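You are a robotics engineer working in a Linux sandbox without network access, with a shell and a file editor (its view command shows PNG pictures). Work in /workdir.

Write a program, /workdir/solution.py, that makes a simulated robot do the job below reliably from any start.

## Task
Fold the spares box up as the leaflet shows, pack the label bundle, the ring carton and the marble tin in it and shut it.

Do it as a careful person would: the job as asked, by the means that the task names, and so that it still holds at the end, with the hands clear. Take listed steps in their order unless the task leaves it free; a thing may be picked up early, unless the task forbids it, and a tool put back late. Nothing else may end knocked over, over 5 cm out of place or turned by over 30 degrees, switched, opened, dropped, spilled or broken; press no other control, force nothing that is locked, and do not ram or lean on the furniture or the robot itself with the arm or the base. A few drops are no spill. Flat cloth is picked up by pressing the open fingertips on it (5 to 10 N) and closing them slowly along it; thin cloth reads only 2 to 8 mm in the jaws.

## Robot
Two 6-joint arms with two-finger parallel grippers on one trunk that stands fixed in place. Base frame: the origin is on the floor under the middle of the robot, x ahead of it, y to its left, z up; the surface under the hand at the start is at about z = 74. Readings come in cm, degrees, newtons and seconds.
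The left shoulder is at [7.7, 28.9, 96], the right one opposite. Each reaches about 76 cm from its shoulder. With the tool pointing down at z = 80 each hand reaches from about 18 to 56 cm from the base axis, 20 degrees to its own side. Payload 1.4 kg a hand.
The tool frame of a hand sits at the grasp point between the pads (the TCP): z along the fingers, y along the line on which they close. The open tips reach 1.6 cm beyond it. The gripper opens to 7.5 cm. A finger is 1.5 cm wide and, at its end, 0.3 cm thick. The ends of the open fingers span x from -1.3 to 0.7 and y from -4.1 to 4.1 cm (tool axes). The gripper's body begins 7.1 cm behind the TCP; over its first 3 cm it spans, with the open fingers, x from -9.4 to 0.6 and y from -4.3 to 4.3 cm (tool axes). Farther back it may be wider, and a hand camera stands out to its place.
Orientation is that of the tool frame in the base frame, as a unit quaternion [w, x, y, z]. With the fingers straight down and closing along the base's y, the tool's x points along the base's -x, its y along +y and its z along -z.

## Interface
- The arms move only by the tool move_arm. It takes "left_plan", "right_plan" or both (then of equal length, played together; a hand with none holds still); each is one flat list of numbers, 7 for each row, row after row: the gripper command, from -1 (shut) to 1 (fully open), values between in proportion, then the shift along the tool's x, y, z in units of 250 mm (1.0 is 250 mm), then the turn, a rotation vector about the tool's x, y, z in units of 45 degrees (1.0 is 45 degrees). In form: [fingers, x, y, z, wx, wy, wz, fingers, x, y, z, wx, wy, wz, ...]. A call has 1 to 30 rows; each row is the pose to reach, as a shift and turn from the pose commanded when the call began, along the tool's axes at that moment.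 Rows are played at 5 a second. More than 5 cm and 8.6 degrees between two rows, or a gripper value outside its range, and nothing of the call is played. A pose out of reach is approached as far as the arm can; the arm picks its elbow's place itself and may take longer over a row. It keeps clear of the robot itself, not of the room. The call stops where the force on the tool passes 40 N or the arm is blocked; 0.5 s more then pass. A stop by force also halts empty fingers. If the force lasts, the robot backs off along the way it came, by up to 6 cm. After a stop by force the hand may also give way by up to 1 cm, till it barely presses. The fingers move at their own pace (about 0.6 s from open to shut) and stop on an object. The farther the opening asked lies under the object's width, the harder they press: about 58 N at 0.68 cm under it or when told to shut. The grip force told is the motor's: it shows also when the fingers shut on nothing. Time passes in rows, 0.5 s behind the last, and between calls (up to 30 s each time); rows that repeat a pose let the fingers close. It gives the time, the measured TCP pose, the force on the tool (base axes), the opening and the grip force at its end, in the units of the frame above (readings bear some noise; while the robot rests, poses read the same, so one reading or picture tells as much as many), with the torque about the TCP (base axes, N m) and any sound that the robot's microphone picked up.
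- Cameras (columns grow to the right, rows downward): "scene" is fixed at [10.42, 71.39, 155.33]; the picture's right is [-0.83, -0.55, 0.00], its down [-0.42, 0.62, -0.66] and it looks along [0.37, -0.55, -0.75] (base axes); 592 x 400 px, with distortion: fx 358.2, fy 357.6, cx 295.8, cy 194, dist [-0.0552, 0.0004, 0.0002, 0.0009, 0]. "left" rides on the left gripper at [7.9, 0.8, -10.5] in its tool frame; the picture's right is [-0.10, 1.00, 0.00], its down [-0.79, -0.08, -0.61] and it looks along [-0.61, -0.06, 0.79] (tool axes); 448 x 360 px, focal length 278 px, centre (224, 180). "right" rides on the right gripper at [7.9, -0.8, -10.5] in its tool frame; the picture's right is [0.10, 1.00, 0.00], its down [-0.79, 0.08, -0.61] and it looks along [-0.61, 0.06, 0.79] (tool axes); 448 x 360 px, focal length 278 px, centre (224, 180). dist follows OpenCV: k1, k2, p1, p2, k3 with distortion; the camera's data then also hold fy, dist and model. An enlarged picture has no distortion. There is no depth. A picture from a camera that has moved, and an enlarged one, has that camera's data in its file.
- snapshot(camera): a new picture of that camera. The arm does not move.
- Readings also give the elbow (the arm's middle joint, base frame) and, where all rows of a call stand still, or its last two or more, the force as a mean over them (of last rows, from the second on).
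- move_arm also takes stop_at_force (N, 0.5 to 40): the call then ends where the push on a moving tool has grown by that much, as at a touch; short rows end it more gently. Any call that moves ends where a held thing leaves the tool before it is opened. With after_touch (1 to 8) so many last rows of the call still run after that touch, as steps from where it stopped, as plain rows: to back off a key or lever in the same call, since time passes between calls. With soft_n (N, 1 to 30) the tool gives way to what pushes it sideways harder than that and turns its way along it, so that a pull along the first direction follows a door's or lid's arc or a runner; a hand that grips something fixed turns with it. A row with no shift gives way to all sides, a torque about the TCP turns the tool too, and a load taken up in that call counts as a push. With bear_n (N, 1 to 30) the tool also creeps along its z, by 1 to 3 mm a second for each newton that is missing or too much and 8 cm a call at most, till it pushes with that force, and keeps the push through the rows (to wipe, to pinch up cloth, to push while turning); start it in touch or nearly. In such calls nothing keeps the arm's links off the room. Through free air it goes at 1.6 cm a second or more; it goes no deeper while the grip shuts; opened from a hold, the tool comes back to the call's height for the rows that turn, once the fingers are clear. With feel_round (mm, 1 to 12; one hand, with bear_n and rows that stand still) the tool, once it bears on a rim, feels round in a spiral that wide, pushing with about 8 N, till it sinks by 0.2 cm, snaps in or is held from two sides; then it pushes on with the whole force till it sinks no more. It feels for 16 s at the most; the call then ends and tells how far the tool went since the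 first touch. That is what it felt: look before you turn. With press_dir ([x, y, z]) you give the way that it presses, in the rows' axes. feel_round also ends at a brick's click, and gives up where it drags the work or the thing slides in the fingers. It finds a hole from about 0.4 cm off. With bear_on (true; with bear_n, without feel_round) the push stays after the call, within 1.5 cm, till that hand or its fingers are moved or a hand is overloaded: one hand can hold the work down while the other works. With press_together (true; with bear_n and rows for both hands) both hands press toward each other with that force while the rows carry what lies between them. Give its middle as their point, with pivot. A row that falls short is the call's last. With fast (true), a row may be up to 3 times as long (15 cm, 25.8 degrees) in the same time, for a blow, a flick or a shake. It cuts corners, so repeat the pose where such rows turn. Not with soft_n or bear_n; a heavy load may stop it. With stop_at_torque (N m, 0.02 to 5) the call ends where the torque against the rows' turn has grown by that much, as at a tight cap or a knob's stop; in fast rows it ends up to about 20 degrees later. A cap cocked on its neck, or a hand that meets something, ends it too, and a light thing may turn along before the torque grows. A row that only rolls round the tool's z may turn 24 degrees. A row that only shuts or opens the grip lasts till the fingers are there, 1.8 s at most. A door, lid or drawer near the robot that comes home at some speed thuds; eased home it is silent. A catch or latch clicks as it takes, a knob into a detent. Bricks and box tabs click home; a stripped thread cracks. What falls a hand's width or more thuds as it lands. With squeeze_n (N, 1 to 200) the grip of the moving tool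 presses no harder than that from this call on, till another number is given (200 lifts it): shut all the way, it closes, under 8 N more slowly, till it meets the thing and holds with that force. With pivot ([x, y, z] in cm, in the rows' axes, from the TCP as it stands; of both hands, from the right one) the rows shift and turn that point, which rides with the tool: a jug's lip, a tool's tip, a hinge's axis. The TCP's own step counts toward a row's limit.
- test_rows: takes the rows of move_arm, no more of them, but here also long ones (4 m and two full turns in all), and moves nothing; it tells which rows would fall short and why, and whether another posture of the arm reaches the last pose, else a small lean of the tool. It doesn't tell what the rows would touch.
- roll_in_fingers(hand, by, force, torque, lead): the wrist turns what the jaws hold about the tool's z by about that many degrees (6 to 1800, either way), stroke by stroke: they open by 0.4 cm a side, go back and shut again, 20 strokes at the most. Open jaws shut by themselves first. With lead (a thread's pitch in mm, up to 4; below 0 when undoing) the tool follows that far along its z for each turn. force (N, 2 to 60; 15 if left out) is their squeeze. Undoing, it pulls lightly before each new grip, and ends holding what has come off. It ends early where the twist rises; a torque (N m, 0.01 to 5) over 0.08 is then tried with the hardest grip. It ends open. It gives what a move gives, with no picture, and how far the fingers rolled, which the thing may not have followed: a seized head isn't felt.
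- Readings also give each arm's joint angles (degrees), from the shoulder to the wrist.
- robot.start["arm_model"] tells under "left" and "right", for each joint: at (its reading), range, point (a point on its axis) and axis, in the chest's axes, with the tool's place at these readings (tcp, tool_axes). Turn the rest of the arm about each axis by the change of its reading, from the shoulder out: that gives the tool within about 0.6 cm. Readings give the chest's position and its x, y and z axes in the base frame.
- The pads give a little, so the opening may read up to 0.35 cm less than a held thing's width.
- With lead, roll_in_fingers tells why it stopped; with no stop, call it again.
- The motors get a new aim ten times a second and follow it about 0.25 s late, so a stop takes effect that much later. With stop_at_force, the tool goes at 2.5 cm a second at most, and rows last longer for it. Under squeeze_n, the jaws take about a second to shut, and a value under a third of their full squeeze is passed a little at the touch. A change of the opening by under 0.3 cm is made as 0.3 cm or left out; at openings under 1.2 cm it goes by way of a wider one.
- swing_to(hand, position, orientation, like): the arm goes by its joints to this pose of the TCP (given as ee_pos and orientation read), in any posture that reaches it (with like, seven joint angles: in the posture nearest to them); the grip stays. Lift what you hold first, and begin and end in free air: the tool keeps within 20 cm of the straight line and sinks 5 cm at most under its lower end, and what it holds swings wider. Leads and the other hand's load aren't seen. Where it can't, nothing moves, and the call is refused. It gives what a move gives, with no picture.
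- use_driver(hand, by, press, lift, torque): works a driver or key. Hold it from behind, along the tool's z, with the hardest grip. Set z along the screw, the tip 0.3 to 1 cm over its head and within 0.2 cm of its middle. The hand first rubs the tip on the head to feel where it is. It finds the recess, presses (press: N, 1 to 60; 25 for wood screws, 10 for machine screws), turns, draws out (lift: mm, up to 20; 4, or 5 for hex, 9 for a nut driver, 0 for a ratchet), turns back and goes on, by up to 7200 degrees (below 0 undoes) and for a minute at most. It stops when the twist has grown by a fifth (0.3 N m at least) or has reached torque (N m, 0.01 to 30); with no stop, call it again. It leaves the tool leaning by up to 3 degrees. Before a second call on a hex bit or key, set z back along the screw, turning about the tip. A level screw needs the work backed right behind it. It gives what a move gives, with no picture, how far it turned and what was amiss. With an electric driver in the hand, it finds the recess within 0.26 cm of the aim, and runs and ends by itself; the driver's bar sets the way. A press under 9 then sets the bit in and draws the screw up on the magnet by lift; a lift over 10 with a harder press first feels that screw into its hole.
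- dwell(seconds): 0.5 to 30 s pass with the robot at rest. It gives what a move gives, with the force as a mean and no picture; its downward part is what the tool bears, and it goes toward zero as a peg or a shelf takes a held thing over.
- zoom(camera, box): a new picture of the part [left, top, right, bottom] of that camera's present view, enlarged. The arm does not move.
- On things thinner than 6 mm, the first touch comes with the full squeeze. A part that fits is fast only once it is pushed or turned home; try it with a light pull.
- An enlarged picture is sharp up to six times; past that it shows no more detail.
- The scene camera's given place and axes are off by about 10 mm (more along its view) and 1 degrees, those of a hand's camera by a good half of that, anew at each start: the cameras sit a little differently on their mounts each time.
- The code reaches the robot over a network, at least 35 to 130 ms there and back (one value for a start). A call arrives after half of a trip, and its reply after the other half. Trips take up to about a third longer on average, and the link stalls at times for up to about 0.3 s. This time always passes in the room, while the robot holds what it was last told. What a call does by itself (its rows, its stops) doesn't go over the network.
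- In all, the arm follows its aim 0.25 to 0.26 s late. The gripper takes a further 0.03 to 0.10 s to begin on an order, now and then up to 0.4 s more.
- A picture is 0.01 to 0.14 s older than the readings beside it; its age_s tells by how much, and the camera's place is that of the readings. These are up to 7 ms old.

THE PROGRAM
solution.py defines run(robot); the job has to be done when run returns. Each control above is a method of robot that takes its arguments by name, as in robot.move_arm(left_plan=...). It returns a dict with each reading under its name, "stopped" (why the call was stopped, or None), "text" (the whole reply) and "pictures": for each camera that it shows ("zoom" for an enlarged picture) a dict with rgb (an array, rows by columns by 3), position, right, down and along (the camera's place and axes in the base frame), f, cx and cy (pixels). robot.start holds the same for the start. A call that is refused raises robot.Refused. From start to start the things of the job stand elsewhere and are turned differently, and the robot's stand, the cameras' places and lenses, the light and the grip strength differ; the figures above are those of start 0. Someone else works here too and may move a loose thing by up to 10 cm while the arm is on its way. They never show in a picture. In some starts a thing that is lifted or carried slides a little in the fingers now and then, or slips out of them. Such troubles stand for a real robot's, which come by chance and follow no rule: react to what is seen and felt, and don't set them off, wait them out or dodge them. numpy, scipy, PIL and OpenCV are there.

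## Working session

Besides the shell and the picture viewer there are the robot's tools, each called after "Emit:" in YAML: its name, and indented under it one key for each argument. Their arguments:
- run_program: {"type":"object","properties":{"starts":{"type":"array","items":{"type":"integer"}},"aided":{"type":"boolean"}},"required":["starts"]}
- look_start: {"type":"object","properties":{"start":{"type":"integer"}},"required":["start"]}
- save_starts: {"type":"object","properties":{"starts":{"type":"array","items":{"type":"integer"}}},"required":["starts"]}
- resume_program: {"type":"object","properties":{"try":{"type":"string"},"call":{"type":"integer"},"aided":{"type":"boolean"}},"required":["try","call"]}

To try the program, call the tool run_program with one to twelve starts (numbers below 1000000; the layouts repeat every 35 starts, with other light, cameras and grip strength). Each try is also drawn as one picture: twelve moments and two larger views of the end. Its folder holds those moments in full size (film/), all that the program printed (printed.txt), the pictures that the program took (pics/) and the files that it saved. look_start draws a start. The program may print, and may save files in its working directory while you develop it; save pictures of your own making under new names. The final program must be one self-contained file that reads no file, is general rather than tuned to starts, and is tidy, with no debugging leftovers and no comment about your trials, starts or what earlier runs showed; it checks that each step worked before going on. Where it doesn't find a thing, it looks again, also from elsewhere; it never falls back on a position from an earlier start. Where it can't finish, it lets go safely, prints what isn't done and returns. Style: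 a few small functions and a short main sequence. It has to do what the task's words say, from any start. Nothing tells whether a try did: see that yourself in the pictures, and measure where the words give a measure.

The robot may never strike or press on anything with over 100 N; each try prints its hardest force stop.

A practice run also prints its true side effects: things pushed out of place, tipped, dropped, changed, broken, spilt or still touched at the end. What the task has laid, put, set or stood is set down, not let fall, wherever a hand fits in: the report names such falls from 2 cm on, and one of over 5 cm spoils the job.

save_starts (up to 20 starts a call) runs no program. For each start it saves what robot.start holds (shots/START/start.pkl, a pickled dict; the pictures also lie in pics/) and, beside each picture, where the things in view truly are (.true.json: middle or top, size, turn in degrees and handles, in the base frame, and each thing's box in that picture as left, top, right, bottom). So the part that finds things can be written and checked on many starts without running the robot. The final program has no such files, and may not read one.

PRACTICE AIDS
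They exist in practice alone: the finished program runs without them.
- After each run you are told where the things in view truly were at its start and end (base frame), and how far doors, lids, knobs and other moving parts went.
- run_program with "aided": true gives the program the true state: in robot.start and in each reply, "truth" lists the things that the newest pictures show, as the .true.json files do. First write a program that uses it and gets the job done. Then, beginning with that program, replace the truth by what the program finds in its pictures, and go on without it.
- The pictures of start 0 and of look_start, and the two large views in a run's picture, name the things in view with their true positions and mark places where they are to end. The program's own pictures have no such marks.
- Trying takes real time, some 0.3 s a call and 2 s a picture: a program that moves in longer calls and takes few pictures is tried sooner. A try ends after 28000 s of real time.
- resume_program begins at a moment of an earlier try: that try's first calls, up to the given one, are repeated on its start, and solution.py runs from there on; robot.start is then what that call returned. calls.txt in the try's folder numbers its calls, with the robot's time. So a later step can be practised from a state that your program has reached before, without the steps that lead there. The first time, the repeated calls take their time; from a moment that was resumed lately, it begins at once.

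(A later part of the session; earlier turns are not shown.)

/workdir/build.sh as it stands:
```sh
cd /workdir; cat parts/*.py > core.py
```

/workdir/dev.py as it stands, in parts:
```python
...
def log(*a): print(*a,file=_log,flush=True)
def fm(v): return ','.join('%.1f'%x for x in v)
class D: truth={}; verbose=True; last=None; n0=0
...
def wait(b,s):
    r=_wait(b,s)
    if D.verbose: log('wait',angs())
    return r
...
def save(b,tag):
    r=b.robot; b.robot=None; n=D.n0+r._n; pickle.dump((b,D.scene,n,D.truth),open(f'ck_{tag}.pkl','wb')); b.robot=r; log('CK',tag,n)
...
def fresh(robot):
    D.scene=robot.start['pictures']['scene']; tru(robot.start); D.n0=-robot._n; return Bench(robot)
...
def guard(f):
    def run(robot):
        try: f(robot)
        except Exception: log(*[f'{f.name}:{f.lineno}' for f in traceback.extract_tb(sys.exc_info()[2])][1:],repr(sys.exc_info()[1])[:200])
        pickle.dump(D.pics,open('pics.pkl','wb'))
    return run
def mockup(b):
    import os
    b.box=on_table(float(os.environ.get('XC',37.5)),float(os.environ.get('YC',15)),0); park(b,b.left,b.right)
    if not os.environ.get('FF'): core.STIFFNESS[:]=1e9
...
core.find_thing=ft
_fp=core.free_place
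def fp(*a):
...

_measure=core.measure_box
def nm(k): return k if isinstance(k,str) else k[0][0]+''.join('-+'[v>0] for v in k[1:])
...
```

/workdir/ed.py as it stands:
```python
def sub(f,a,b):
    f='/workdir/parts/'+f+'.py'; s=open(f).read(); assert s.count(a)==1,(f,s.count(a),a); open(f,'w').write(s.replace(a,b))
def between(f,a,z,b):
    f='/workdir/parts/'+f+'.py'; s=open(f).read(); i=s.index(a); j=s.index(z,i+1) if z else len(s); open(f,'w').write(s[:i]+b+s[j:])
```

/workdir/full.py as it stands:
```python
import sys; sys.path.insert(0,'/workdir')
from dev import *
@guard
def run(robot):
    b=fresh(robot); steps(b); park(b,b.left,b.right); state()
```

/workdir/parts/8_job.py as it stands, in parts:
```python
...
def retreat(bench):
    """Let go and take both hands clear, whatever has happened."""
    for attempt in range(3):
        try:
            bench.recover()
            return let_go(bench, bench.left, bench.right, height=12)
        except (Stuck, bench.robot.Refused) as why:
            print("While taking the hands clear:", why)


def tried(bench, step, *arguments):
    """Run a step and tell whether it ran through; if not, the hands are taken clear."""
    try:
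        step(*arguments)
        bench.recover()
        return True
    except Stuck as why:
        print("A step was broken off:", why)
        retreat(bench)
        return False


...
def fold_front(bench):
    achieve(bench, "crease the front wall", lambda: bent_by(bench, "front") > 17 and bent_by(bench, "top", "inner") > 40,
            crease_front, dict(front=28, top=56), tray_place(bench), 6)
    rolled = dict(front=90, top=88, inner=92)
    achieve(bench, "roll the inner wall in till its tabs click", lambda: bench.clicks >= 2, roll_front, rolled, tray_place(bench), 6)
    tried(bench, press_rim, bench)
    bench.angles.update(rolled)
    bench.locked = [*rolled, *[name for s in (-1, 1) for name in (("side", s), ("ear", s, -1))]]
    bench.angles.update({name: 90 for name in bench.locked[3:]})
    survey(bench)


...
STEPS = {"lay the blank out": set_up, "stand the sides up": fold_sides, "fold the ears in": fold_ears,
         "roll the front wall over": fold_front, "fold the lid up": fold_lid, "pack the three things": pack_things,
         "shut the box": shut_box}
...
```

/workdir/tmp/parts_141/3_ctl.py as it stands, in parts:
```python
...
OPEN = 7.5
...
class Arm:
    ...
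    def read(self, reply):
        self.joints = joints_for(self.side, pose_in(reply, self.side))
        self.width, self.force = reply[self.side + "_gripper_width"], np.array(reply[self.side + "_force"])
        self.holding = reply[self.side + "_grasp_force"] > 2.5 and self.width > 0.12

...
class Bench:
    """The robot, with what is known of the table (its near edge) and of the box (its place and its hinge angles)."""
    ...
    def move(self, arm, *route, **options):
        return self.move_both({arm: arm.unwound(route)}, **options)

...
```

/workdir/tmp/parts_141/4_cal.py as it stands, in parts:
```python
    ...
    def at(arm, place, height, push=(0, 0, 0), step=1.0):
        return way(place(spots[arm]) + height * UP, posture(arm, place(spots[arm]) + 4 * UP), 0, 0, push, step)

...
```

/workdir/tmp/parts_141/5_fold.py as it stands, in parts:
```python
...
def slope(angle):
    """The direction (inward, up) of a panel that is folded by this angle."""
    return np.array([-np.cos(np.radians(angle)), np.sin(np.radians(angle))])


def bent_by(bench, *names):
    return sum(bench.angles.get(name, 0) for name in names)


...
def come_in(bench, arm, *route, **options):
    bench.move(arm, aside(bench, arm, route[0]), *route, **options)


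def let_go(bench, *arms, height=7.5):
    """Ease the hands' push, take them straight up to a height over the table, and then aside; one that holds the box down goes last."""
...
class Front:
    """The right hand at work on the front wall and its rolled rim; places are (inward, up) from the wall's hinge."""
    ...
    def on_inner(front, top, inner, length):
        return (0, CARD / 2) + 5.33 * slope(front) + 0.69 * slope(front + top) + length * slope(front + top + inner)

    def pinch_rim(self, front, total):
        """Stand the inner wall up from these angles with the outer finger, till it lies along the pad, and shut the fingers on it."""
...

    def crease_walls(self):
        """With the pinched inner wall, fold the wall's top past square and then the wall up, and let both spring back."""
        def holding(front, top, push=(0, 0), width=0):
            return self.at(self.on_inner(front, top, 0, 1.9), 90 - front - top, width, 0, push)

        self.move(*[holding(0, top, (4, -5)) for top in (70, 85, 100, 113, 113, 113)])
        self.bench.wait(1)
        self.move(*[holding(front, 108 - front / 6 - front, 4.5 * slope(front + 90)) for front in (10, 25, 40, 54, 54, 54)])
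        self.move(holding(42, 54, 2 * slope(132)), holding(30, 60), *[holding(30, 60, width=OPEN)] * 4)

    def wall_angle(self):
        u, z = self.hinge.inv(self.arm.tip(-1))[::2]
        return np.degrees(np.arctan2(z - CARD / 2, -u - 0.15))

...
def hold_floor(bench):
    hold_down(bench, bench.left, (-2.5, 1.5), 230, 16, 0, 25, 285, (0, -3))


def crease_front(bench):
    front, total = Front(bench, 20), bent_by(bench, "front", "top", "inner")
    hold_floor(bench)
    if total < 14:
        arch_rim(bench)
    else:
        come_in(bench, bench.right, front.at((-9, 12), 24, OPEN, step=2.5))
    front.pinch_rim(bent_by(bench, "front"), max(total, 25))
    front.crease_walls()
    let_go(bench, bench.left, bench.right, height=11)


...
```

```bash
cd /workdir; cat ed.py; cat t86.py; cat mock.py | head -60; cat coll.py | head -40; cat parts/2_vis.py | sed -n 130,252p
```

```text
def sub(f,a,b):
    f='/workdir/parts/'+f+'.py'; s=open(f).read(); assert s.count(a)==1,(f,s.count(a),a); open(f,'w').write(s.replace(a,b))
def between(f,a,z,b):
    f='/workdir/parts/'+f+'.py'; s=open(f).read(); i=s.index(a); j=s.index(z,i+1) if z else len(s); open(f,'w').write(s[:i]+b+s[j:])
import sys,types,glob,os,json,pickle,cv2,numpy as np,importlib
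from multiprocessing import Pool
sys.path.insert(0,'tmp')
np.set_printoptions(precision=1,suppress=True,linewidth=200)
st0=pickle.load(open('shots/0/start.pkl','rb'))
def go(args):
    run,mod=args; c=importlib.import_module(mod); b=c.Bench(types.SimpleNamespace(start=st0))
    def raw(name):
        j=json.load(open(f'runs/{run}/pics/{name}.json')); p={k:(np.array(v) if isinstance(v,list) else v) for k,v in j.items()}
        p['rgb']=cv2.imread(f'runs/{run}/pics/{name}.png')[...,::-1].copy(); return p
    def pic(name):
        p=raw(name); arm=getattr(b,name.split('_')[1]); arm.joints=c.joints_for(arm.side,c.stated_camera(p)@arm.mount.inv)
        return dict(p,camera=arm.camera,clear=c.past_fingers(p,arm.tool.inv@arm.camera,7.5))
    names=[os.path.basename(f)[:-4] for f in sorted(glob.glob(f'runs/{run}/pics/*.png'))]
    g=sorted([c.search_blank(p,c.stated_camera(p)) for p in map(raw,names[:3])],key=lambda g:-g[1]); b.box=g[0][0]; names=names[3:]
    p=pic(names[0]); s=c.sight(b,b.left,p,10); c.solve_flaws(b,b.left,[s],[p],2.5)
    def gauge_(arm,names,spread):
        S,P,a=[],[],0
        for nm in names:
            P.append(pic(nm)); s=c.sight(b,arm,P[-1],10 if len(S)<3 else 5)
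            if s: S.append(s); a=c.solve_flaws(b,arm,S,P,spread)
        return f'{a}/{len(S)}'
    r=[n for n in names if 'right' in n][:8]; a1=gauge_(b.right,r,2.5); f1=b.right.flaws.copy(); box1=b.box
    k=next((k for k in range(9,len(names)-16) if all('left' in n for n in names[k:k+8]) and 'right' in names[k+8]),None)
    if k is None: return run,a1,'-','-',f1,f1,f1
    b.box=c.on_table(37.8,14.8,1); p=pic(names[k-1]); s=c.sight(b,b.left,p,10)
    if s: c.solve_flaws(b,b.left,[s],[p],2.5)
    a2=gauge_(b.left,names[k:k+8],2.5); a3=gauge_(b.right,names[k+8:k+16],0.01)
    return run,a1,a2,a3,f1,b.right.flaws,b.left.flaws
if __name__=='__main__':
    import core
    runs=sorted(os.path.basename(d) for p in sys.argv[1:] for d in glob.glob('runs/'+p))
    R=Pool(2).map(go,[(r,m) for r in runs for m in ('core_141','core')])
    def diff(side,f,g):
        y=-1 if side=='right' else 1
        return max(np.linalg.norm(core.true_tool(side,j,f)(0,0,1.6)-core.true_tool(side,j,g)(0,0,1.6)) for j in [core.joints_for(side,core.way(np.array(p),core.pointing(r,20,0)).tool) for p,r in (((35,15*y,76),180),((52,12*y,76),180-95*y),((35,-5*y,76),180-90*y))])
    for o,n in zip(R[::2],R[1::2]): print(o[0][4:],'old',*o[1:4],'%.1f'%diff('right',o[4],o[5]),'| new',*n[1:4],'%.1f'%diff('right',n[4],n[5]),'| final new-old %.2f %.2f'%(diff('right',o[5],n[5]),diff('left',o[6],n[6])))
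"""kinematic stand-in for the robot: checks reach, row sizes, hand-hand, hand-chest and hand-table clearance"""
import sys,pickle,json,os,glob,importlib.util,numpy as np
from scipy.spatial.transform import Rotation as Rot
sys.path.insert(0,'/workdir')
from kin import *; import coll
class Refused(Exception): pass
class Mock:
    Refused=Refused
    def __init__(s,n,start=None):
        s.start=start or pickle.load(open(f'/workdir/shots/{n}/start.pkl','rb')); s.pics=pickle.load(open(f'/workdir/shots/{n}/start.pkl','rb'))['pictures']
        T={}
        for f in glob.glob(f'/workdir/shots/{n}/pics/*.true.json'):
            t=json.load(open(f)); T.update({x['name']:x for x in (t if isinstance(t,list) else t['things'])})
        s.start['truth']=list(T.values()); s._n=0; s.P={}; s.w={}
        for h in BASE:
            q=s.start[h+'_orientation']; s.P[h]=(np.array(s.start[h+'_ee_pos']),Rot.from_quat([*q[1:],q[0]]).as_matrix()); s.w[h]=s.start[h+'_gripper_width']
    def reply(s):
        r={k:v for k,v in s.start.items()}; r['text']=''; r['stopped']=None
        for h in BASE:
            q=Rot.from_matrix(s.P[h][1]).as_quat(); r[h+'_ee_pos']=list(s.P[h][0]); r[h+'_orientation']=[q[3],*q[:3]]; r[h+'_gripper_width']=s.w[h]
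        return r
    def move_arm(s,left_plan=None,right_plan=None,**kw):
        s._n+=1; pl={h:np.reshape(v,(-1,7)) for h,v in (('left',left_plan),('right',right_plan)) if v is not None}
        P0=dict(s.P); bad={}
        def note(k,v,*a):
            if k not in bad or v<bad[k][0]: bad[k]=(round(float(v),1),*a)
        n=len(next(iter(pl.values())))
        for i in range(n):
            for h,v in pl.items():
                p0,R0=P0[h]; p=p0+R0@v[i,1:4]*25; R=R0@Rot.from_rotvec(v[i,4:]*np.pi/4).as_matrix()
                if np.linalg.norm(p-s.P[h][0])>5.001 or np.degrees(Rot.from_matrix(s.P[h][1].T@R).magnitude())>8.6: note('STEP '+h,-1,i)
                s.P[h]=(p,R); s.w[h]=(v[i,0]+1)*3.75
                m=margin(h,p,R)
                if m<2: note('limit '+h,m,i,np.round(p,0),None if ik(h,p,R) is None else ik(h,p,R).round())
            if i%2 and i<n-1: continue
            A={h:coll.parts(h,*s.P[h],s.w[h]) for h in BASE}
            d=coll.dist(A['left'],A['right'],bool(os.environ.get('FF')))
            if d[0]<float(os.environ.get("GAP",1.2)): note('hands',d[0],i,*d[1:])
            for h in pl:
                for k,X in A[h].items():
                    if k[0]!='f' or k=='fore':
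                        if X[:,2].min()<75.5 and not os.environ.get("FF"): note('table '+h,X[:,2].min()-74,i,k)
                    Y=X[(abs(X[:,1])<42)&(X[:,2]>83)&(X[:,2]<93)]
                    if len(Y) and Y[:,0].min()<16.2 and k!='fore': note('chest '+h,Y[:,0].min(),i,k,Y[Y[:,0].argmin()].round())
        for k,v in bad.items(): print('call',s._n,k,*v)
        return s.reply()
    def snapshot(s,camera): s._n+=1; r=s.reply(); r['pictures']={camera:s.pics[camera]}; return r
    def zoom(s,camera,box): return s.snapshot(camera)
    def dwell(s,seconds): s._n+=1; return s.reply()
if __name__=='__main__':
    os.makedirs('/workdir/tmp',exist_ok=True); os.chdir('/workdir/tmp')
    for n in sys.argv[1:]:
        sp=importlib.util.spec_from_file_location('solution','/workdir/solution.py'); m=importlib.util.module_from_spec(sp); sp.loader.exec_module(m)
        r=Mock(int(n)); m.run(r); print('start',n,'calls',r._n)
import numpy as np
from kin import *
from scipy.spatial import cKDTree
def _box(x,y,z,d=0.7):
    g=[np.linspace(a,b,max(2,int((b-a)/d)+2)) for a,b in (x,y,z)]
    return np.stack(np.meshgrid(*g),-1).reshape(-1,3)
def _cyl(a,b,r,d=0.8):
    a,b=np.array(a,float),np.array(b,float); z=(b-a)/np.linalg.norm(b-a); x=np.cross(z,[0.3,0.5,0.81]); x/=np.linalg.norm(x); y=np.cross(z,x)
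    t=np.linspace(0,2*np.pi,int(6.3*r/d)+3,endpoint=False); s=np.linspace(0,1,int(np.linalg.norm(b-a)/d)+2)
    return (a+s[:,None,None]*(b-a)+r*(np.cos(t)[None,:,None]*x+np.sin(t)[None,:,None]*y)).reshape(-1,3)
H=[0,1,2.5,4.5,6,7,7.6]; XB=[-.7,-1.9,-3.2,-5,-7,-9.6,-9.6]; TH=[.25,.42,.7,1.5,2.1,2.4,2.4]
def finger(w,s):
    P=[]
    for h in np.linspace(0,7.6,20):
        xs=np.linspace(np.interp(h,H,XB),0.6,int((0.6-np.interp(h,H,XB))/0.5)+2)
        for y in (0,np.interp(h,H,TH)): P+=[(x,s*(w/2+y),1.6-h) for x in xs]
    return np.array(P)
_c={}
def hand(w):
    w=round(w*4)/4
    if w not in _c: _c[w]=dict(fp=finger(w,1),fm=finger(w,-1),body=np.vstack([_box((-9.5,.6),(-4.3,4.3),(-8.7,-7.1)),_box((-9.6,.6),(-2.4-w/2,2.4+w/2),(-7.1,-6)),_cyl((-4.43,0,-8.7),(-4.43,0,-18.5),2.9),_box((-9.5,-7.3),(-1.7,1.7),(-11,-8.7))]),
        cam=np.vstack([_box((7.2,10.2),(-2,2),(-13.4,-10.4)),_cyl((-1.5,0,-12),(8,0,-12),.5)]))
    return _c[w]
def parts(h,p,R,w):
    out={k:v@R.T+p for k,v in hand(w).items()}
    q=ik(h,p,R)
    if q is not None:
        _,_,ax,pt=fk(h,q); n=-np.cross(ax[1],(pt[4]-pt[3])/L3)
        out['wrist']=np.vstack([_cyl(pt[4]+2*n,pt[4]+8*n,3.1),_cyl(pt[3]-3.5*ax[1],pt[3]+3.5*ax[1],3.3),_cyl(pt[3],pt[4]+5*n,3.2),_cyl(pt[3],pt[3]+3*n,3.2)])
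        out['fore']=_cyl(pt[2]+[0,0,2],pt[3],4.4,1.5)
    return out
ARM=('wrist','fore'); PAD=2.0
def dist(A,B,arm=False):
    best=(99,)
    for k,a in A.items():
        t=cKDTree(a)
        for l,b in B.items():
            if arm and not (k in ARM or l in ARM): continue
            d=t.query(b,distance_upper_bound=best[0]+PAD+.1)[0].min()-PAD*(k in ARM or l in ARM)
            if d<best[0]: best=(d,k,l)
    """Where the picture is brown, as card and table are, and not grey, as the robot is."""
    rgb = blurred(picture["rgb"], 0.8) + 4
    return cv2.erode(np.float32((rgb[..., 0] - rgb[..., 2]) / (rgb[..., 0] + rgb[..., 2]) > 0.13), np.ones((3, 3)))


FINGER_HULL = np.array([(x, y, z) for x, z, thick in ((0.7, 1.7, 0.5), (-1.3, 1.7, 0.5), (0.7, -5.5, 2.5), (-9.6, -5.5, 2.5))
                        for y in (0, thick)])


def past_fingers(picture, mount, width):
    """Where a hand's picture isn't taken up by the hand itself."""
    clear = np.ones(picture["rgb"].shape[:2], np.float32)
    clear[int(0.75 * len(clear)):] = 0
    for s in (-1, 1):
        corners = pixels(picture, mount.inv((FINGER_HULL + (0, width / 2, 0)) * (1, s, 1)))
        cv2.fillConvexPoly(clear, cv2.convexHull(np.int32(corners)), 0)
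    return cv2.erode(clear, np.ones((11, 11)))


def slopes(light, usable, blur, floor):
    """The direction in which the brightness grows, weakened where it hardly changes."""
    slope = np.dstack(np.gradient(blurred(light, blur)))
    return (slope * (usable / (np.linalg.norm(slope, axis=-1) + floor))[..., None]).astype(np.float32)


def rim(eye):
    """The flat blank's cut edges that the eye sees against the table: points on them and their outward normals."""
    facing = np.where(((eye - EDGE_POINT) * EDGE_NORMAL).sum(1) > 0, -1, 1)
    free = np.isinf(card_depth(folded({}), eye, EDGE_POINT + 0.45 * EDGE_NORMAL))
    return (EDGE_POINT + np.outer(facing, UP) * CARD / 2)[free], EDGE_NORMAL[free]


def search_blank(picture, camera):
    """The place of the flat blank that fits the picture best, and how well (0 to 1)."""
    scale, half = 1.5, 57
    x, y = np.meshgrid(np.arange(-10, 100, 1 / scale), np.arange(-45, 75, 1 / scale), indexing="ij")
    at = pixels(picture, camera.inv(np.dstack([x, y, np.full_like(x, TABLE)])))
    slope = slopes(sample(brightness(picture), at, cv2.BORDER_REPLICATE), sample(brown_parts(picture), at), 0.8, 0.06)
    points, normals = rim(100 * UP)
    found = []
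    for yaw in range(-180, 180, 3):
        stencil, R = np.zeros((2 * half + 1, 2 * half + 1, 2), np.float32), turn(yaw * UP)
        cells = np.round(points @ R.T * scale).astype(int) + half
        np.add.at(stencil, (cells[:, 0], cells[:, 1]), -(normals @ R.T)[:, :2])
        score = sum(cv2.filter2D(slope[..., k], -1, stencil[..., k], borderType=cv2.BORDER_CONSTANT) for k in (0, 1))
        found.append((score.max() / len(points), x.flat[score.argmax()], y.flat[score.argmax()], yaw))
    score, *place = max(found)
    return on_table(*place), score


def nudged(frame, change):
    return Frame(turn(change[3:6]) @ frame.R, frame.t + change[:3])


def in_picture(picture, camera, points, normals):
    """Pixels of edge points and the outward normals there."""
    at, on, out = (pixels(picture, camera.inv(points + 0.1 * shift)) for shift in (0, np.cross(UP, normals), normals))
    across = (on - at)[:, ::-1] * (1, -1)
    across /= np.linalg.norm(across, axis=1, keepdims=True) + 1e-9
    return at, across * np.sign(((out - at) * across).sum(1))[:, None]


def edge_offsets(light, clear, at, across, reach):
    """How far along each normal the picture falls from bright to dark, and where it clearly does."""
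    steps = np.arange(-reach - 2, reach + 2.1, 0.5)
    lines = at[:, None] + steps[:, None] * across[:, None]
    values, usable, steps = sample(light, lines), sample(clear, lines) > 0.9, steps[2:-2]
    fall = np.where(usable[:, :-4] & usable[:, 4:], values[:, :-4] - values[:, 4:], 0)
    best = (fall * (1 - 0.5 * (steps / (reach + 1)) ** 2))[:, 1:-1].argmax(1) + 1
    a, b, c = (fall[np.arange(len(best)), best + k] for k in (-1, 0, 1))
    return steps[best] + 0.25 * np.clip((a - c) / np.minimum(a - 2 * b + c, -1e-6), -2, 2), (b > 0.07) & (a > 0) & (c > 0)


def aim_camera(picture, camera, sweep):
    """Turn a roughly known camera (box frame) till the flat blank's outline lies on the picture's edges."""
    slope = slopes(brightness(picture, 1.3), picture["clear"], 3, 0.02)[..., ::-1].copy()
    points, normals = (part[::2] for part in rim(camera.t))
    swings = [(i, j) for i in range(-sweep, sweep + 1) for j in range(-sweep, sweep + 1)]
    found = []
    for twist in range(-8, 9, 2):
        R = camera.R @ turn([(i, j, twist) for i, j in swings])
        across = in_picture(picture, Frame(camera.R @ turn(twist * UP), camera.t), points, normals)[1]
        score = -(sample(slope, pixels(picture, (points - camera.t) @ R)) * across).sum((1, 2))
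        found.append((score.max(), R[score.argmax()]))
    return Frame(max(found, key=lambda item: item[0])[1], camera.t)


def fit_camera(picture, rough):
    """Fit an aimed camera to the flat blank's edges; gives it and its information matrix, or None if too few of them match."""
    light, x, prior = brightness(picture), np.zeros(6), np.diag(1 / np.square([2, 2, 2, 4, 4, 4]))
    for reach in (14, 8, 5, 3, 3):
        points, normals = rim(nudged(rough, x).t)
        at, across = in_picture(picture, nudged(rough, x), points, normals)
        offset, clear = edge_offsets(light, picture["clear"], at, across, reach)

        def miss(x):
            return (((pixels(picture, nudged(rough, x).inv(points)) - at) * across).sum(1) - offset)[clear]

        error, change = miss(x), np.zeros(6)
        slope = np.array([(miss(x + 0.01 * step) - error) / 0.01 for step in np.eye(6)]).T
        for _ in range(5):
            weight = 0.25 / (1 + ((error + slope @ change) / (reach / 3)) ** 2) ** 2
            information = (slope.T * weight) @ slope
            change = -np.linalg.solve(information + prior, (slope.T * weight) @ error + prior @ x)
        x = x + change
    enough = np.sum(abs(miss(x)) < 1.5) >= max(60, 0.62 * np.sum(sample(picture["clear"], at[None]) > 0.9))
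    return (nudged(rough, x), information) if enough else None


def fingertip_pixels(pictures):
    """Where the two open fingertips show: they stay grey while the brown ground behind them changes."""
    rgb = np.array([picture["rgb"] for picture in pictures], np.float32)
    tint = blurred(np.percentile(rgb[..., 0] - rgb[..., 2], 70, axis=0), 0.7)
    tips = []
    for columns in (slice(85, 205), slice(240, 360)):
        part = tint[95:215, columns]
        grey = part < (np.median(part[:15]) + np.percentile(part, 3)) / 2.4
        labels = cv2.connectedComponents(grey.astype(np.uint8))[1]
        rows, cols = np.nonzero(labels == np.bincount(labels[-1][labels[-1] > 0]).argmax())
        tips.append((cols[rows < rows.min() + 5].mean() + columns.start, rows.min() + 95))
    return np.array(tips)
```

```bash
cd /workdir; python3 - <<'E'
from ed import *
sub('8_job','bent_by(bench, "front") > 17 and','bent_by(bench, "front") > 12 and')
between('5_fold','    def crease_walls','    def wall_angle','''    def crease_walls(self, most):
        """With the pinched inner wall, fold the wall's top past square and then the wall up to the angle most; both spring back."""
        def holding(front, top, push=(0, 0), width=0):
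            return self.at(self.on_inner(front, top, 0, 1.9), 90 - front - top, width, 0, push)

        self.move(*[holding(0, top, (4, -5)) for top in (70, 85, 100, 113, 113, 113)])
        self.bench.wait(1)
        self.move(*[holding(front, 108 - front / 6 - front, 4.5 * slope(front + 90)) for front in (10, 25, 40, most, most, most)])
        self.move(holding(44, 52, 2 * slope(134)), holding(35, 55), *[holding(35, 55, width=OPEN)] * 4)

''')
sub('5_fold','    front.crease_walls()\n','    front.crease_walls(54 if total < 40 else 62)\n')
between('8_job','def run(robot)',None,'''def run(robot):
    bench, open_steps = Bench(robot), list(STEPS)
    while open_steps and any(tried(bench, STEPS[open_steps[0]], bench) for attempt in range(2)):
        open_steps.pop(0)
    if open_steps:
        print(f"Not done: {', '.join(open_steps)}.")
    tried(bench, park, bench, bench.left, bench.right)
''')
sub('8_job','''    except Stuck as why:
        print("A step was broken off:", why)''','''    except (Stuck, bench.robot.Refused) as why:
        print("A step was broken off:", why)''')
s=open('dev.py').read()
i=s.index('_fp=core.free_place'); j=s.index('_measure=core.measure_box')
s=s[:i]+'''_fp=core.plan_drags
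def fp(b,places,needed,mis):
    f=_fp(b,places,needed,mis); log('  plan',[t.name[:5] for t in mis],*[t.name[:5]+' '+fm(places[t].t[:2])+'->'+fm((places[t].t+v)[:2]) for t,v in f]); return f
core.plan_drags=fp
_room=core.room_on_table
def room(b,p):
    r=_room(b,p); np.save('room_%03d.npy'%(D.n0+b.robot._n),np.float16(r)); return r
core.room_on_table=room

'''+s[j:]
open('dev.py','w').write(s)
E
sh build.sh; python3 -m pyflakes core.py 2>&1 | head; cat tmp/t92.out; ps aux | grep t92 | head -3
```

```text
python3.13: No module named pyflakes
```

```bash
cd /workdir; cat > solution.py <<'E'
import sys; sys.path.insert(0,'/workdir')
from dev import *
@guard
def run(robot):
    b=fresh(robot); mockup(b)
    for most in (54,62):
        print('most',most)
        f=Front(b,20); hold_floor(b); come_in(b,b.right,f.at((-9,12),24,OPEN,step=2.5)); f.pinch_rim(20,70); f.crease_walls(most); let_go(b,b.left,b.right,height=11)
E
GAP=3 python3 mock.py 0 2>&1 | tail -20; cat tmp/log.txt | tail -3; cp full.py solution.py
```

```text
most 54
call 8 hands 1.8 24 cam wrist
most 62
call 19 hands 1.8 24 cam wrist
start 0 calls 23
21 crease_wa r -2.0,-10.1,7.4 e0.0,0.0,0.0 F-0,-0,0 w0.0 
22 crease_wa r -2.0,-12.3,5.8 e0.0,0.0,0.0 F-0,-0,0 w7.5 
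23 let_go l -2.3,13.5,11.0 e0.0,0.0,0.0 F1,0,-1 w0.0 r -2.0,-17.0,11.0 e0.0,0.0,0.0 F-0,-0,0 w7.5 
```

Emit:
run_program:
  starts: [44,46,49]
  aided: true

```text
start 44: the program ran to its end; ended at 1269 s after 569 calls; force stops 0; side effects: none; picture: runs/143_start44/film.png
truly, at the start (base frame, cm): spares box middle [46.8, 9.4, 74.1], turned -41.0 degrees; label bundle middle [61.3, -11.1, 74.9], turned -100.0 degrees; spares box inside top [46.9, 9.5, 74.3], turned -41.0 degrees; ring carton middle [41.5, -16.4, 75.0], turned 142.0 degrees; marble tin middle [53.2, -15.6, 75.0], turned -2.0 degrees; spares box left front ear middle [30.3, 10.0, 74.1], turned to -0.0 degrees (shut 90.0, open 0.0); spindle gear middle [48.9, -28.5, 77.5], turned -90.0 degrees; spares box left side middle [37.2, 17.8, 74.1], turned to 0.0 degrees (shut 90.0, open 0.0); big gear middle [39.4, -36.5, 77.0], turned -90.0 degrees; spares box front wall middle [39.8, 1.4, 74.1], turned to -0.0 degrees (shut 90.0, open 0.0); spares box wall top middle [37.8, -0.8, 74.1], turned to -0.0 degrees (shut 90.0, open 0.0); spares box inner wall middle [35.9, -3.0, 74.1], turned to -0.0 degrees (shut 90.0, open 0.0); spindle gear middle [57.4, -28.5, 77.5], turned -90.0 degrees; idler gear middle [50.4, -37.5, 75.4], turned -90.0 degrees; spares box left back ear middle [44.2, 25.7, 74.1], turned to 0.0 degrees (shut 90.0, open 0.0); spares box right front ear middle [49.5, -7.0, 74.1], turned to -0.0 degrees (shut 90.0, open 0.0)
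truly, at the end (base frame, cm): spares box middle [37.5, 3.3, 74.1], turned 0.0 degrees; big gear middle [39.4, -36.5, 77.0], turned -90.0 degrees; spindle gear middle [48.9, -28.5, 77.5], turned -90.0 degrees; idler gear middle [50.4, -37.5, 75.4], turned -90.0 degrees; spindle gear middle [57.4, -28.5, 77.5], turned -90.0 degrees; spares box back wall middle [37.5, 11.3, 76.8], turned to 87.8 degrees (shut 90.0, open 0.0); spares box wall top middle [37.5, -4.3, 79.5], turned to 90.1 degrees (shut 90.0, open 0.0); gear guard middle [40.4, -61.0, 75.2], turned -90.0 degrees; spares box inner wall middle [37.5, -4.0, 76.8], turned to 89.2 degrees (shut 90.0, open 0.0); crank middle [64.4, -38.4, 77.8], turned -90.0 degrees; crank rest middle [64.4, -38.5, 75.4], turned -90.0 degrees; spares box lid middle [37.5, 4.0, 79.1], turned to 94.8 degrees (shut 90.0, open 0.0); spares box left side middle [27.3, 3.2, 76.8], turned to 89.7 degrees (shut 90.0, open 0.0); spares box right side middle [47.6, 3.3, 76.8], turned to 89.7 degrees (shut 90.0, open 0.0)
truly, parts that move: spares box left front ear turns from 90 (shut) to 0 (open) degrees: -0 at the start, -27.3 to 146.2 on the way, 89.6 at the end; spares box left side turns from 90 (shut) to 0 (open) degrees: 0 at the start, -4.2 to 146.2 on the way, 89.7 at the end; spares box front wall turns from 90 (shut) to 0 (open) degrees: -0 at the start, -0 to 91.3 on the way, 89.5 at the end; spares box wall top turns from 90 (shut) to 0 (open) degrees: -0 at the start, -0 to 104.4 on the way, 90.1 at the end; spares box inner wall turns from 90 (shut) to 0 (open) degrees: -0 at the start, -1.1 to 109.6 on the way, 89.2 at the end; spares box left back ear turns from 90 (shut) to 0 (open) degrees: 0 at the start, -27.3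 to 162.2 on the way, 89.5 at the end; spares box right front ear turns from 90 (shut) to 0 (open) degrees: -0 at the start, -20.4 to 156.7 on the way, 89.6 at the end; spares box back wall turns from 90 (shut) to 0 (open) degrees: -0 at the start, -1.9 to 90.5 on the way, 87.8 at the end

start 46: the program ran to its end; ended at 1167 s after 471 calls; force stops 0; side effects: none; picture: runs/143_start46/film.png
truly, at the start (base frame, cm): spares box middle [49.0, 22.0, 74.1], turned -6.0 degrees; label bundle middle [55.9, -14.9, 74.9], turned 42.0 degrees; spares box inside top [49.0, 22.2, 74.3], turned -6.0 degrees; ring carton middle [33.6, -12.8, 75.0], turned -9.0 degrees; marble tin middle [46.1, -2.6, 75.0], turned -171.0 degrees; spares box left side middle [36.2, 23.3, 74.1], turned to 0.0 degrees (shut 90.0, open 0.0); spares box left front ear middle [35.2, 12.9, 74.1], turned to -0.0 degrees (shut 90.0, open 0.0); spares box left back ear middle [37.3, 33.8, 74.1], turned to 0.0 degrees (shut 90.0, open 0.0); spindle gear middle [43.9, -23.5, 77.5], turned -90.0 degrees; spares box front wall middle [47.9, 11.5, 74.1], turned to -0.0 degrees (shut 90.0, open 0.0); spares box back wall middle [50.0, 32.6, 74.1], turned to -0.0 degrees (shut 90.0, open 0.0); spares box inner wall middle [47.3, 5.6, 74.1], turned to -0.0 degrees (shut 90.0, open 0.0); spares box wall top middle [47.6, 8.5, 74.1], turned to -0.0 degrees (shut 90.0, open 0.0); big gear middle [34.4, -31.5, 77.0], turned -90.0 degrees; spindle gear middle [52.4, -23.5, 77.5], turned -90.0 degrees; spares box left lid wing middle [39.4, 44.1, 74.1], turned to 0.0 degrees (shut 90.0, open 0.0)
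truly, at the end (base frame, cm): big gear middle [34.4, -31.5, 77.0], turned -90.0 degrees; idler gear middle [45.4, -32.5, 75.4], turned -90.0 degrees; spindle gear middle [43.9, -23.5, 77.5], turned -90.0 degrees; spindle gear middle [52.4, -23.5, 77.5], turned -90.0 degrees; gear guard middle [35.4, -56.0, 75.2], turned -90.0 degrees; crank middle [59.4, -33.4, 77.8], turned -90.0 degrees; spares box back wall middle [38.6, 11.9, 76.8], turned to 87.8 degrees (shut 90.0, open 0.0); crank rest middle [59.4, -33.5, 75.4], turned -90.0 degrees; spares box wall top middle [38.8, -3.8, 79.5], turned to 88.2 degrees (shut 90.0, open 0.0); filling nozzle middle [38.4, 68.0, 76.5], turned -90.0 degrees; spares box inner wall middle [38.8, -3.4, 76.9], turned to 91.1 degrees (shut 90.0, open 0.0); filling nozzle middle [45.9, 68.0, 76.5], turned -90.0 degrees; spares box lid middle [38.7, 4.6, 79.1], turned to 94.7 degrees (shut 90.0, open 0.0); spares box left side middle [28.6, 3.7, 76.8], turned to 89.7 degrees (shut 90.0, open 0.0); filling nozzle middle [53.4, 68.0, 76.5], turned -90.0 degrees; spares box right side middle [48.9, 4.0, 76.8], turned to 89.7 degrees (shut 90.0, open 0.0)
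truly, parts that move: spares box left side turns from 90 (shut) to 0 (open) degrees: 0 at the start, 0 to 147 on the way, 89.7 at the end; spares box left front ear turns from 90 (shut) to 0 (open) degrees: -0 at the start, -27.9 to 149.2 on the way, 89.6 at the end; spares box left back ear turns from 90 (shut) to 0 (open) degrees: 0 at the start, -27.9 to 163.6 on the way, 89.6 at the end; spares box front wall turns from 90 (shut) to 0 (open) degrees: -0 at the start, -0 to 92.5 on the way, 89.5 at the end; spares box back wall turns from 90 (shut) to 0 (open) degrees: -0 at the start, -0 to 90.5 on the way, 87.8 at the end; spares box inner wall turns from 90 (shut) to 0 (open) degrees: -0 at the start, -2.7 to 109.5 on the way, 91.1 at the end; spares box wall top turns from 90 (shut) to 0 (open) degrees: -0 at the start, -0 to 97.8 on the way, 88.2 at the end; spares box left lid wing turns from 90 (shut) to 0 (open) degrees: 0 at the start, -0.1 to 169.9 on the way, 96.3 at the end
A step was broken off: the inner wall has caught on something

start 49: the program ran to its end; ended at 1509 s after 615 calls; force stops 1, the hardest at 86 N; side effects: none; picture: runs/143_start49/film.png
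truly, at the start (base frame, cm): spares box middle [43.5, 12.6, 74.1], turned -3.0 degrees; label bundle middle [59.5, -14.6, 74.9], turned 75.0 degrees; spares box inside top [43.5, 12.8, 74.3], turned -3.0 degrees; ring carton middle [45.4, -14.7, 75.0], turned 28.0 degrees; marble tin middle [40.1, -25.0, 75.0], turned -162.0 degrees; spares box inner wall middle [42.5, -3.9, 74.1], turned to -0.0 degrees (shut 90.0, open 0.0); spares box left front ear middle [30.1, 2.8, 74.1], turned to -0.0 degrees (shut 90.0, open 0.0); spares box wall top middle [42.7, -0.9, 74.1], turned to -0.0 degrees (shut 90.0, open 0.0); spares box front wall middle [42.9, 2.0, 74.1], turned to -0.0 degrees (shut 90.0, open 0.0); spares box left side middle [30.7, 13.3, 74.1], turned to 0.0 degrees (shut 90.0, open 0.0); spindle gear middle [48.9, -28.5, 77.5], turned -90.0 degrees; big gear middle [39.4, -36.5, 77.0], turned -90.0 degrees; spares box left back ear middle [31.3, 23.8, 74.1], turned to 0.0 degrees (shut 90.0, open 0.0); spares box right front ear middle [55.6, 1.4, 74.1], turned to -0.0 degrees (shut 90.0, open 0.0); spindle gear middle [57.4, -28.5, 77.5], turned -90.0 degrees; spares box back wall middle [44.1, 23.2, 74.1], turned to -0.0 degrees (shut 90.0, open 0.0)
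truly, at the end (base frame, cm): spares box middle [37.5, 0.8, 74.1], turned -1.0 degrees; label bundle middle [37.8, 5.0, 75.2], turned 0.0 degrees; spares box inside top [37.5, 0.9, 74.3], turned -1.0 degrees; ring carton middle [41.8, -1.6, 75.3], turned -2.0 degrees; marble tin middle [33.4, -1.2, 75.3], turned -164.0 degrees; spares box lid flap middle [37.8, 24.2, 86.7], turned to 53.9 degrees (shut 90.0, open 0.0); spares box wall top middle [37.4, -6.8, 79.5], turned to 89.7 degrees (shut 90.0, open 0.0); spares box front wall middle [37.4, -7.2, 76.8], turned to 89.5 degrees (shut 90.0, open 0.0); spares box inner wall middle [37.4, -6.5, 76.8], turned to 89.6 degrees (shut 90.0, open 0.0); spares box left front ear middle [30.2, -6.7, 76.8], turned to 89.6 degrees (shut 90.0, open 0.0); spares box lid middle [37.7, 19.3, 79.3], turned to 44.5 degrees (shut 90.0, open 0.0); spares box left side middle [27.3, 0.9, 76.8], turned to 89.2 degrees (shut 90.0, open 0.0); spares box left lid wing middle [28.1, 18.2, 81.0], turned to 93.5 degrees (shut 90.0, open 0.0); spares box right lid wing middle [47.7, 18.0, 81.0], turned to 80.1 degrees (shut 90.0, open 0.0); spares box right side middle [47.7, 0.6, 76.8], turned to 89.2 degrees (shut 90.0, open 0.0); spindle gear middle [48.9, -28.5, 77.5], turned -90.0 degrees
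truly, parts that move: spares box inner wall turns from 90 (shut) to 0 (open) degrees: -0 at the start, -1.7 to 109.9 on the way, 89.6 at the end; spares box left front ear turns from 90 (shut) to 0 (open) degrees: -0 at the start, -22.9 to 148.3 on the way, 89.6 at the end; spares box wall top turns from 90 (shut) to 0 (open) degrees: -0 at the start, -0.1 to 102.9 on the way, 89.7 at the end; spares box front wall turns from 90 (shut) to 0 (open) degrees: -0 at the start, -0.1 to 91.2 on the way, 89.5 at the end; spares box left side turns from 90 (shut) to 0 (open) degrees: 0 at the start, -4.4 to 144.6 on the way, 89.2 at the end; spares box left back ear turns from 90 (shut) to 0 (open) degrees: 0 at the start, -22.8 to 166.1 on the way, 91.9 at the end; spares box right front ear turns from 90 (shut) to 0 (open) degrees: -0 at the start, -27.8 to 156.3 on the way, 89.6 at the end; spares box back wall turns from 90 (shut) to 0 (open) degrees: -0 at the start, -2.1 to 3.5 on the way, -0 at the end
A step was broken off: stopped in row 10 (right hand): the force on the tool passed its limit at 86 N (the readings are from after the stop); the commanded pose is now the measured one
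A step was broken off: couldn't slide the box into place
A step was broken off: the arms would meet
```

```bash
cd /workdir; cp core.py solution.py; cat tmp/t92.out; echo; grep -n -E "survey|CK|NOTE|STUCK|SOUND|plan|Error|Stuck" runs/143_start49/log.txt | cut -c1-220 | tail -70
```

```text
160 [[np.int64(24), np.int64(16), np.int64(13), np.int64(7)], [np.int64(23), np.int64(13), np.int64(10), np.int64(4)]]
121_start9 274 {'front': 0, 'top': 38, 'inner': 5} (461, {}) (465, {'top': -8})
122_start17 204 {'front': 0, 'top': 51, 'inner': 4} (809, {'front': 12, 'top': -15}) (815, {'front': 16, 'top': -21})
126_start5 224 {'front': 90, 'top': 90, 'inner': 89} (796, {'top': -28}) (803, {'top': -14})
128_start0 396 {'back': 32, 'lid': 0} (566, {'back': -25, 'lid': 33}) (594, {})
128_start4 216 {'front': 27, 'top': 49} (951, {'front': 15, 'top': -38}) (1095, {'top': 6})
128_start7 250 {'front': 28, 'top': 48} (857, {'front': 22, 'top': -36}) (1061, {'top': 5})

4:  plan ['label'] label 60.1,-14.4->57.1,-14.4
13:112 survey m1068 38.1,14.4,2.6
14:CK set_up 112
32:132 survey m775 39.4,16.0,-4.1 s-=82(+3)
37:139 survey m797 37.6,14.2,1.0
55:160 survey m580 37.8,14.5,1.0 s+=83(+0)
56:CK fold_sides 160
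64:171 survey m765 37.6,14.7,1.0 e-+=92(+1)
72:182 survey m958 37.6,14.5,1.0 e++=91(-1)
80:192 survey m936 38.1,14.7,3.0 e--=81(+3)
88:202 survey m785 37.7,14.7,1.0 e+-=86(+1)
89:CK fold_ears 202
106:222 survey m1026 37.7,14.5,1.0 top=49(+1) front=27(+1)
117:STUCK stopped in row 5 (right hand): the held thing left the tool; the commanded pose is now the measured one []
129:250 survey m765 37.9,14.5,1.0 inner=102(-10) top=78(+8) front=90(-2)
131:SOUND heard: click, click
135:258 survey m841 37.9,14.5,1.0 inner=89(+5) top=90(-7) front=90(-2)
140:266 survey m825 38.1,14.3,1.0
141:CK fold_front 266
146:273 survey m832 37.5,4.3,0.0
167:299 survey m823 38.0,4.4,0.0 w-=6(-2)
186:322 survey m799 38.0,4.9,-1.3 w-=97(+2)
195:333 survey m763 38.0,4.5,-1.3 w+=17(+6)
198:STUCK stopped in row 10 (right hand): the force on the tool passed its limit at 86 N (the readings are from after the stop); the commanded pose is now the measured one []
202:NOTE broken off
203:344 survey m622 25.4,8.7,-50.3 ERR 0.6,0.8,3.1 w+=17(+5)
208:351 survey m765 27.5,7.2,-45.0 e++=41(+49)
213:358 survey m783 30.3,4.4,-33.0 e++=40(+50)
218:365 survey m704 36.0,3.2,-12.0 ERR 1.6,0.5,3.4 w-=92(+11) e++=41(+49)
220:NOTE broken off
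222:STUCK the arms would meet ['ched as far as the arm can: row 16 (row 16: the arm would meet the other arm; short by 0.3 cm and 0.0 degrees)']
224:STUCK the arms would meet ['oached as far as the arm can: row 1 (row 1: the arm would meet the other arm; short by 1.0 cm and 2.0 degrees)']
226:STUCK the arms would meet ['oached as far as the arm can: row 1 (row 1: the arm would meet the other arm; short by 1.1 cm and 1.0 degrees)']
228:STUCK the arms would meet ['oached as far as the arm can: row 1 (row 1: the arm would meet the other arm; short by 2.8 cm and 2.0 degrees)']
233:NOTE broken off
234:379 survey m777 34.3,3.2,-15.3 w-=92(+12) e++=41(+49) w+=17(+4)
239:386 survey m787 36.2,3.3,-6.7 w-=92(+14) e++=41(+49)
244:393 survey m737 36.9,3.0,-3.3 w-=92(+16) e++=41(+49)
256:408 survey m714 37.1,3.3,-3.3 w-=92(+13) e++=41(+49) w+=98(-0)
274:430 survey m627 37.1,3.6,-3.3 w-=92(+14) e++=41(+49) flap=53(-2)
284:444 survey m650 37.6,4.4,-3.3 back=-0(+27) lid=36(-36) w-=92(+11) e++=41(+49) w+=80(+13)
285:CK fold_lid 444
304:465 survey m637 37.4,4.0,-5.3 back=0(+27) lid=36(-36) w-=92(+9) e++=41(+49) flap=55(+9) w+=80(+13)
324:486 survey m674 37.4,4.0,-5.3 back=-0(+27) lid=36(-36) e++=41(+49) flap=55(+12) w+=80(+13)
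348:512 survey m628 37.6,4.0,-3.3 back=0(+27) lid=36(-36) e++=41(+49) flap=55(+12) w+=80(+9)
351:CK pack_things 514
373:539 survey m522 37.4,3.0,-3.3 back=-0(+20) lid=45(-24) w-=93(+2) e++=41(+49) flap=53(+36) w+=80(+15)
395:564 survey m538 37.4,2.4,-1.3 back=-0(+20) lid=45(-24) w-=93(+2) e++=41(+49) flap=55(+37) w+=80(+14)
417:589 survey m529 37.4,1.5,-1.3 back=-0(+20) lid=44(-23) w-=93(+2) e++=41(+49) flap=54(+38) w+=80(+10)
439:615 survey m533 37.4,0.6,-1.3 back=-0(+20) lid=44(-24) w-=94(-0) e++=41(+49) flap=54(+40) w+=80(+10)
440:run:5 steps:160 shut_box:1772 achieve:1668 Stuck("couldn't shut the lid")
```

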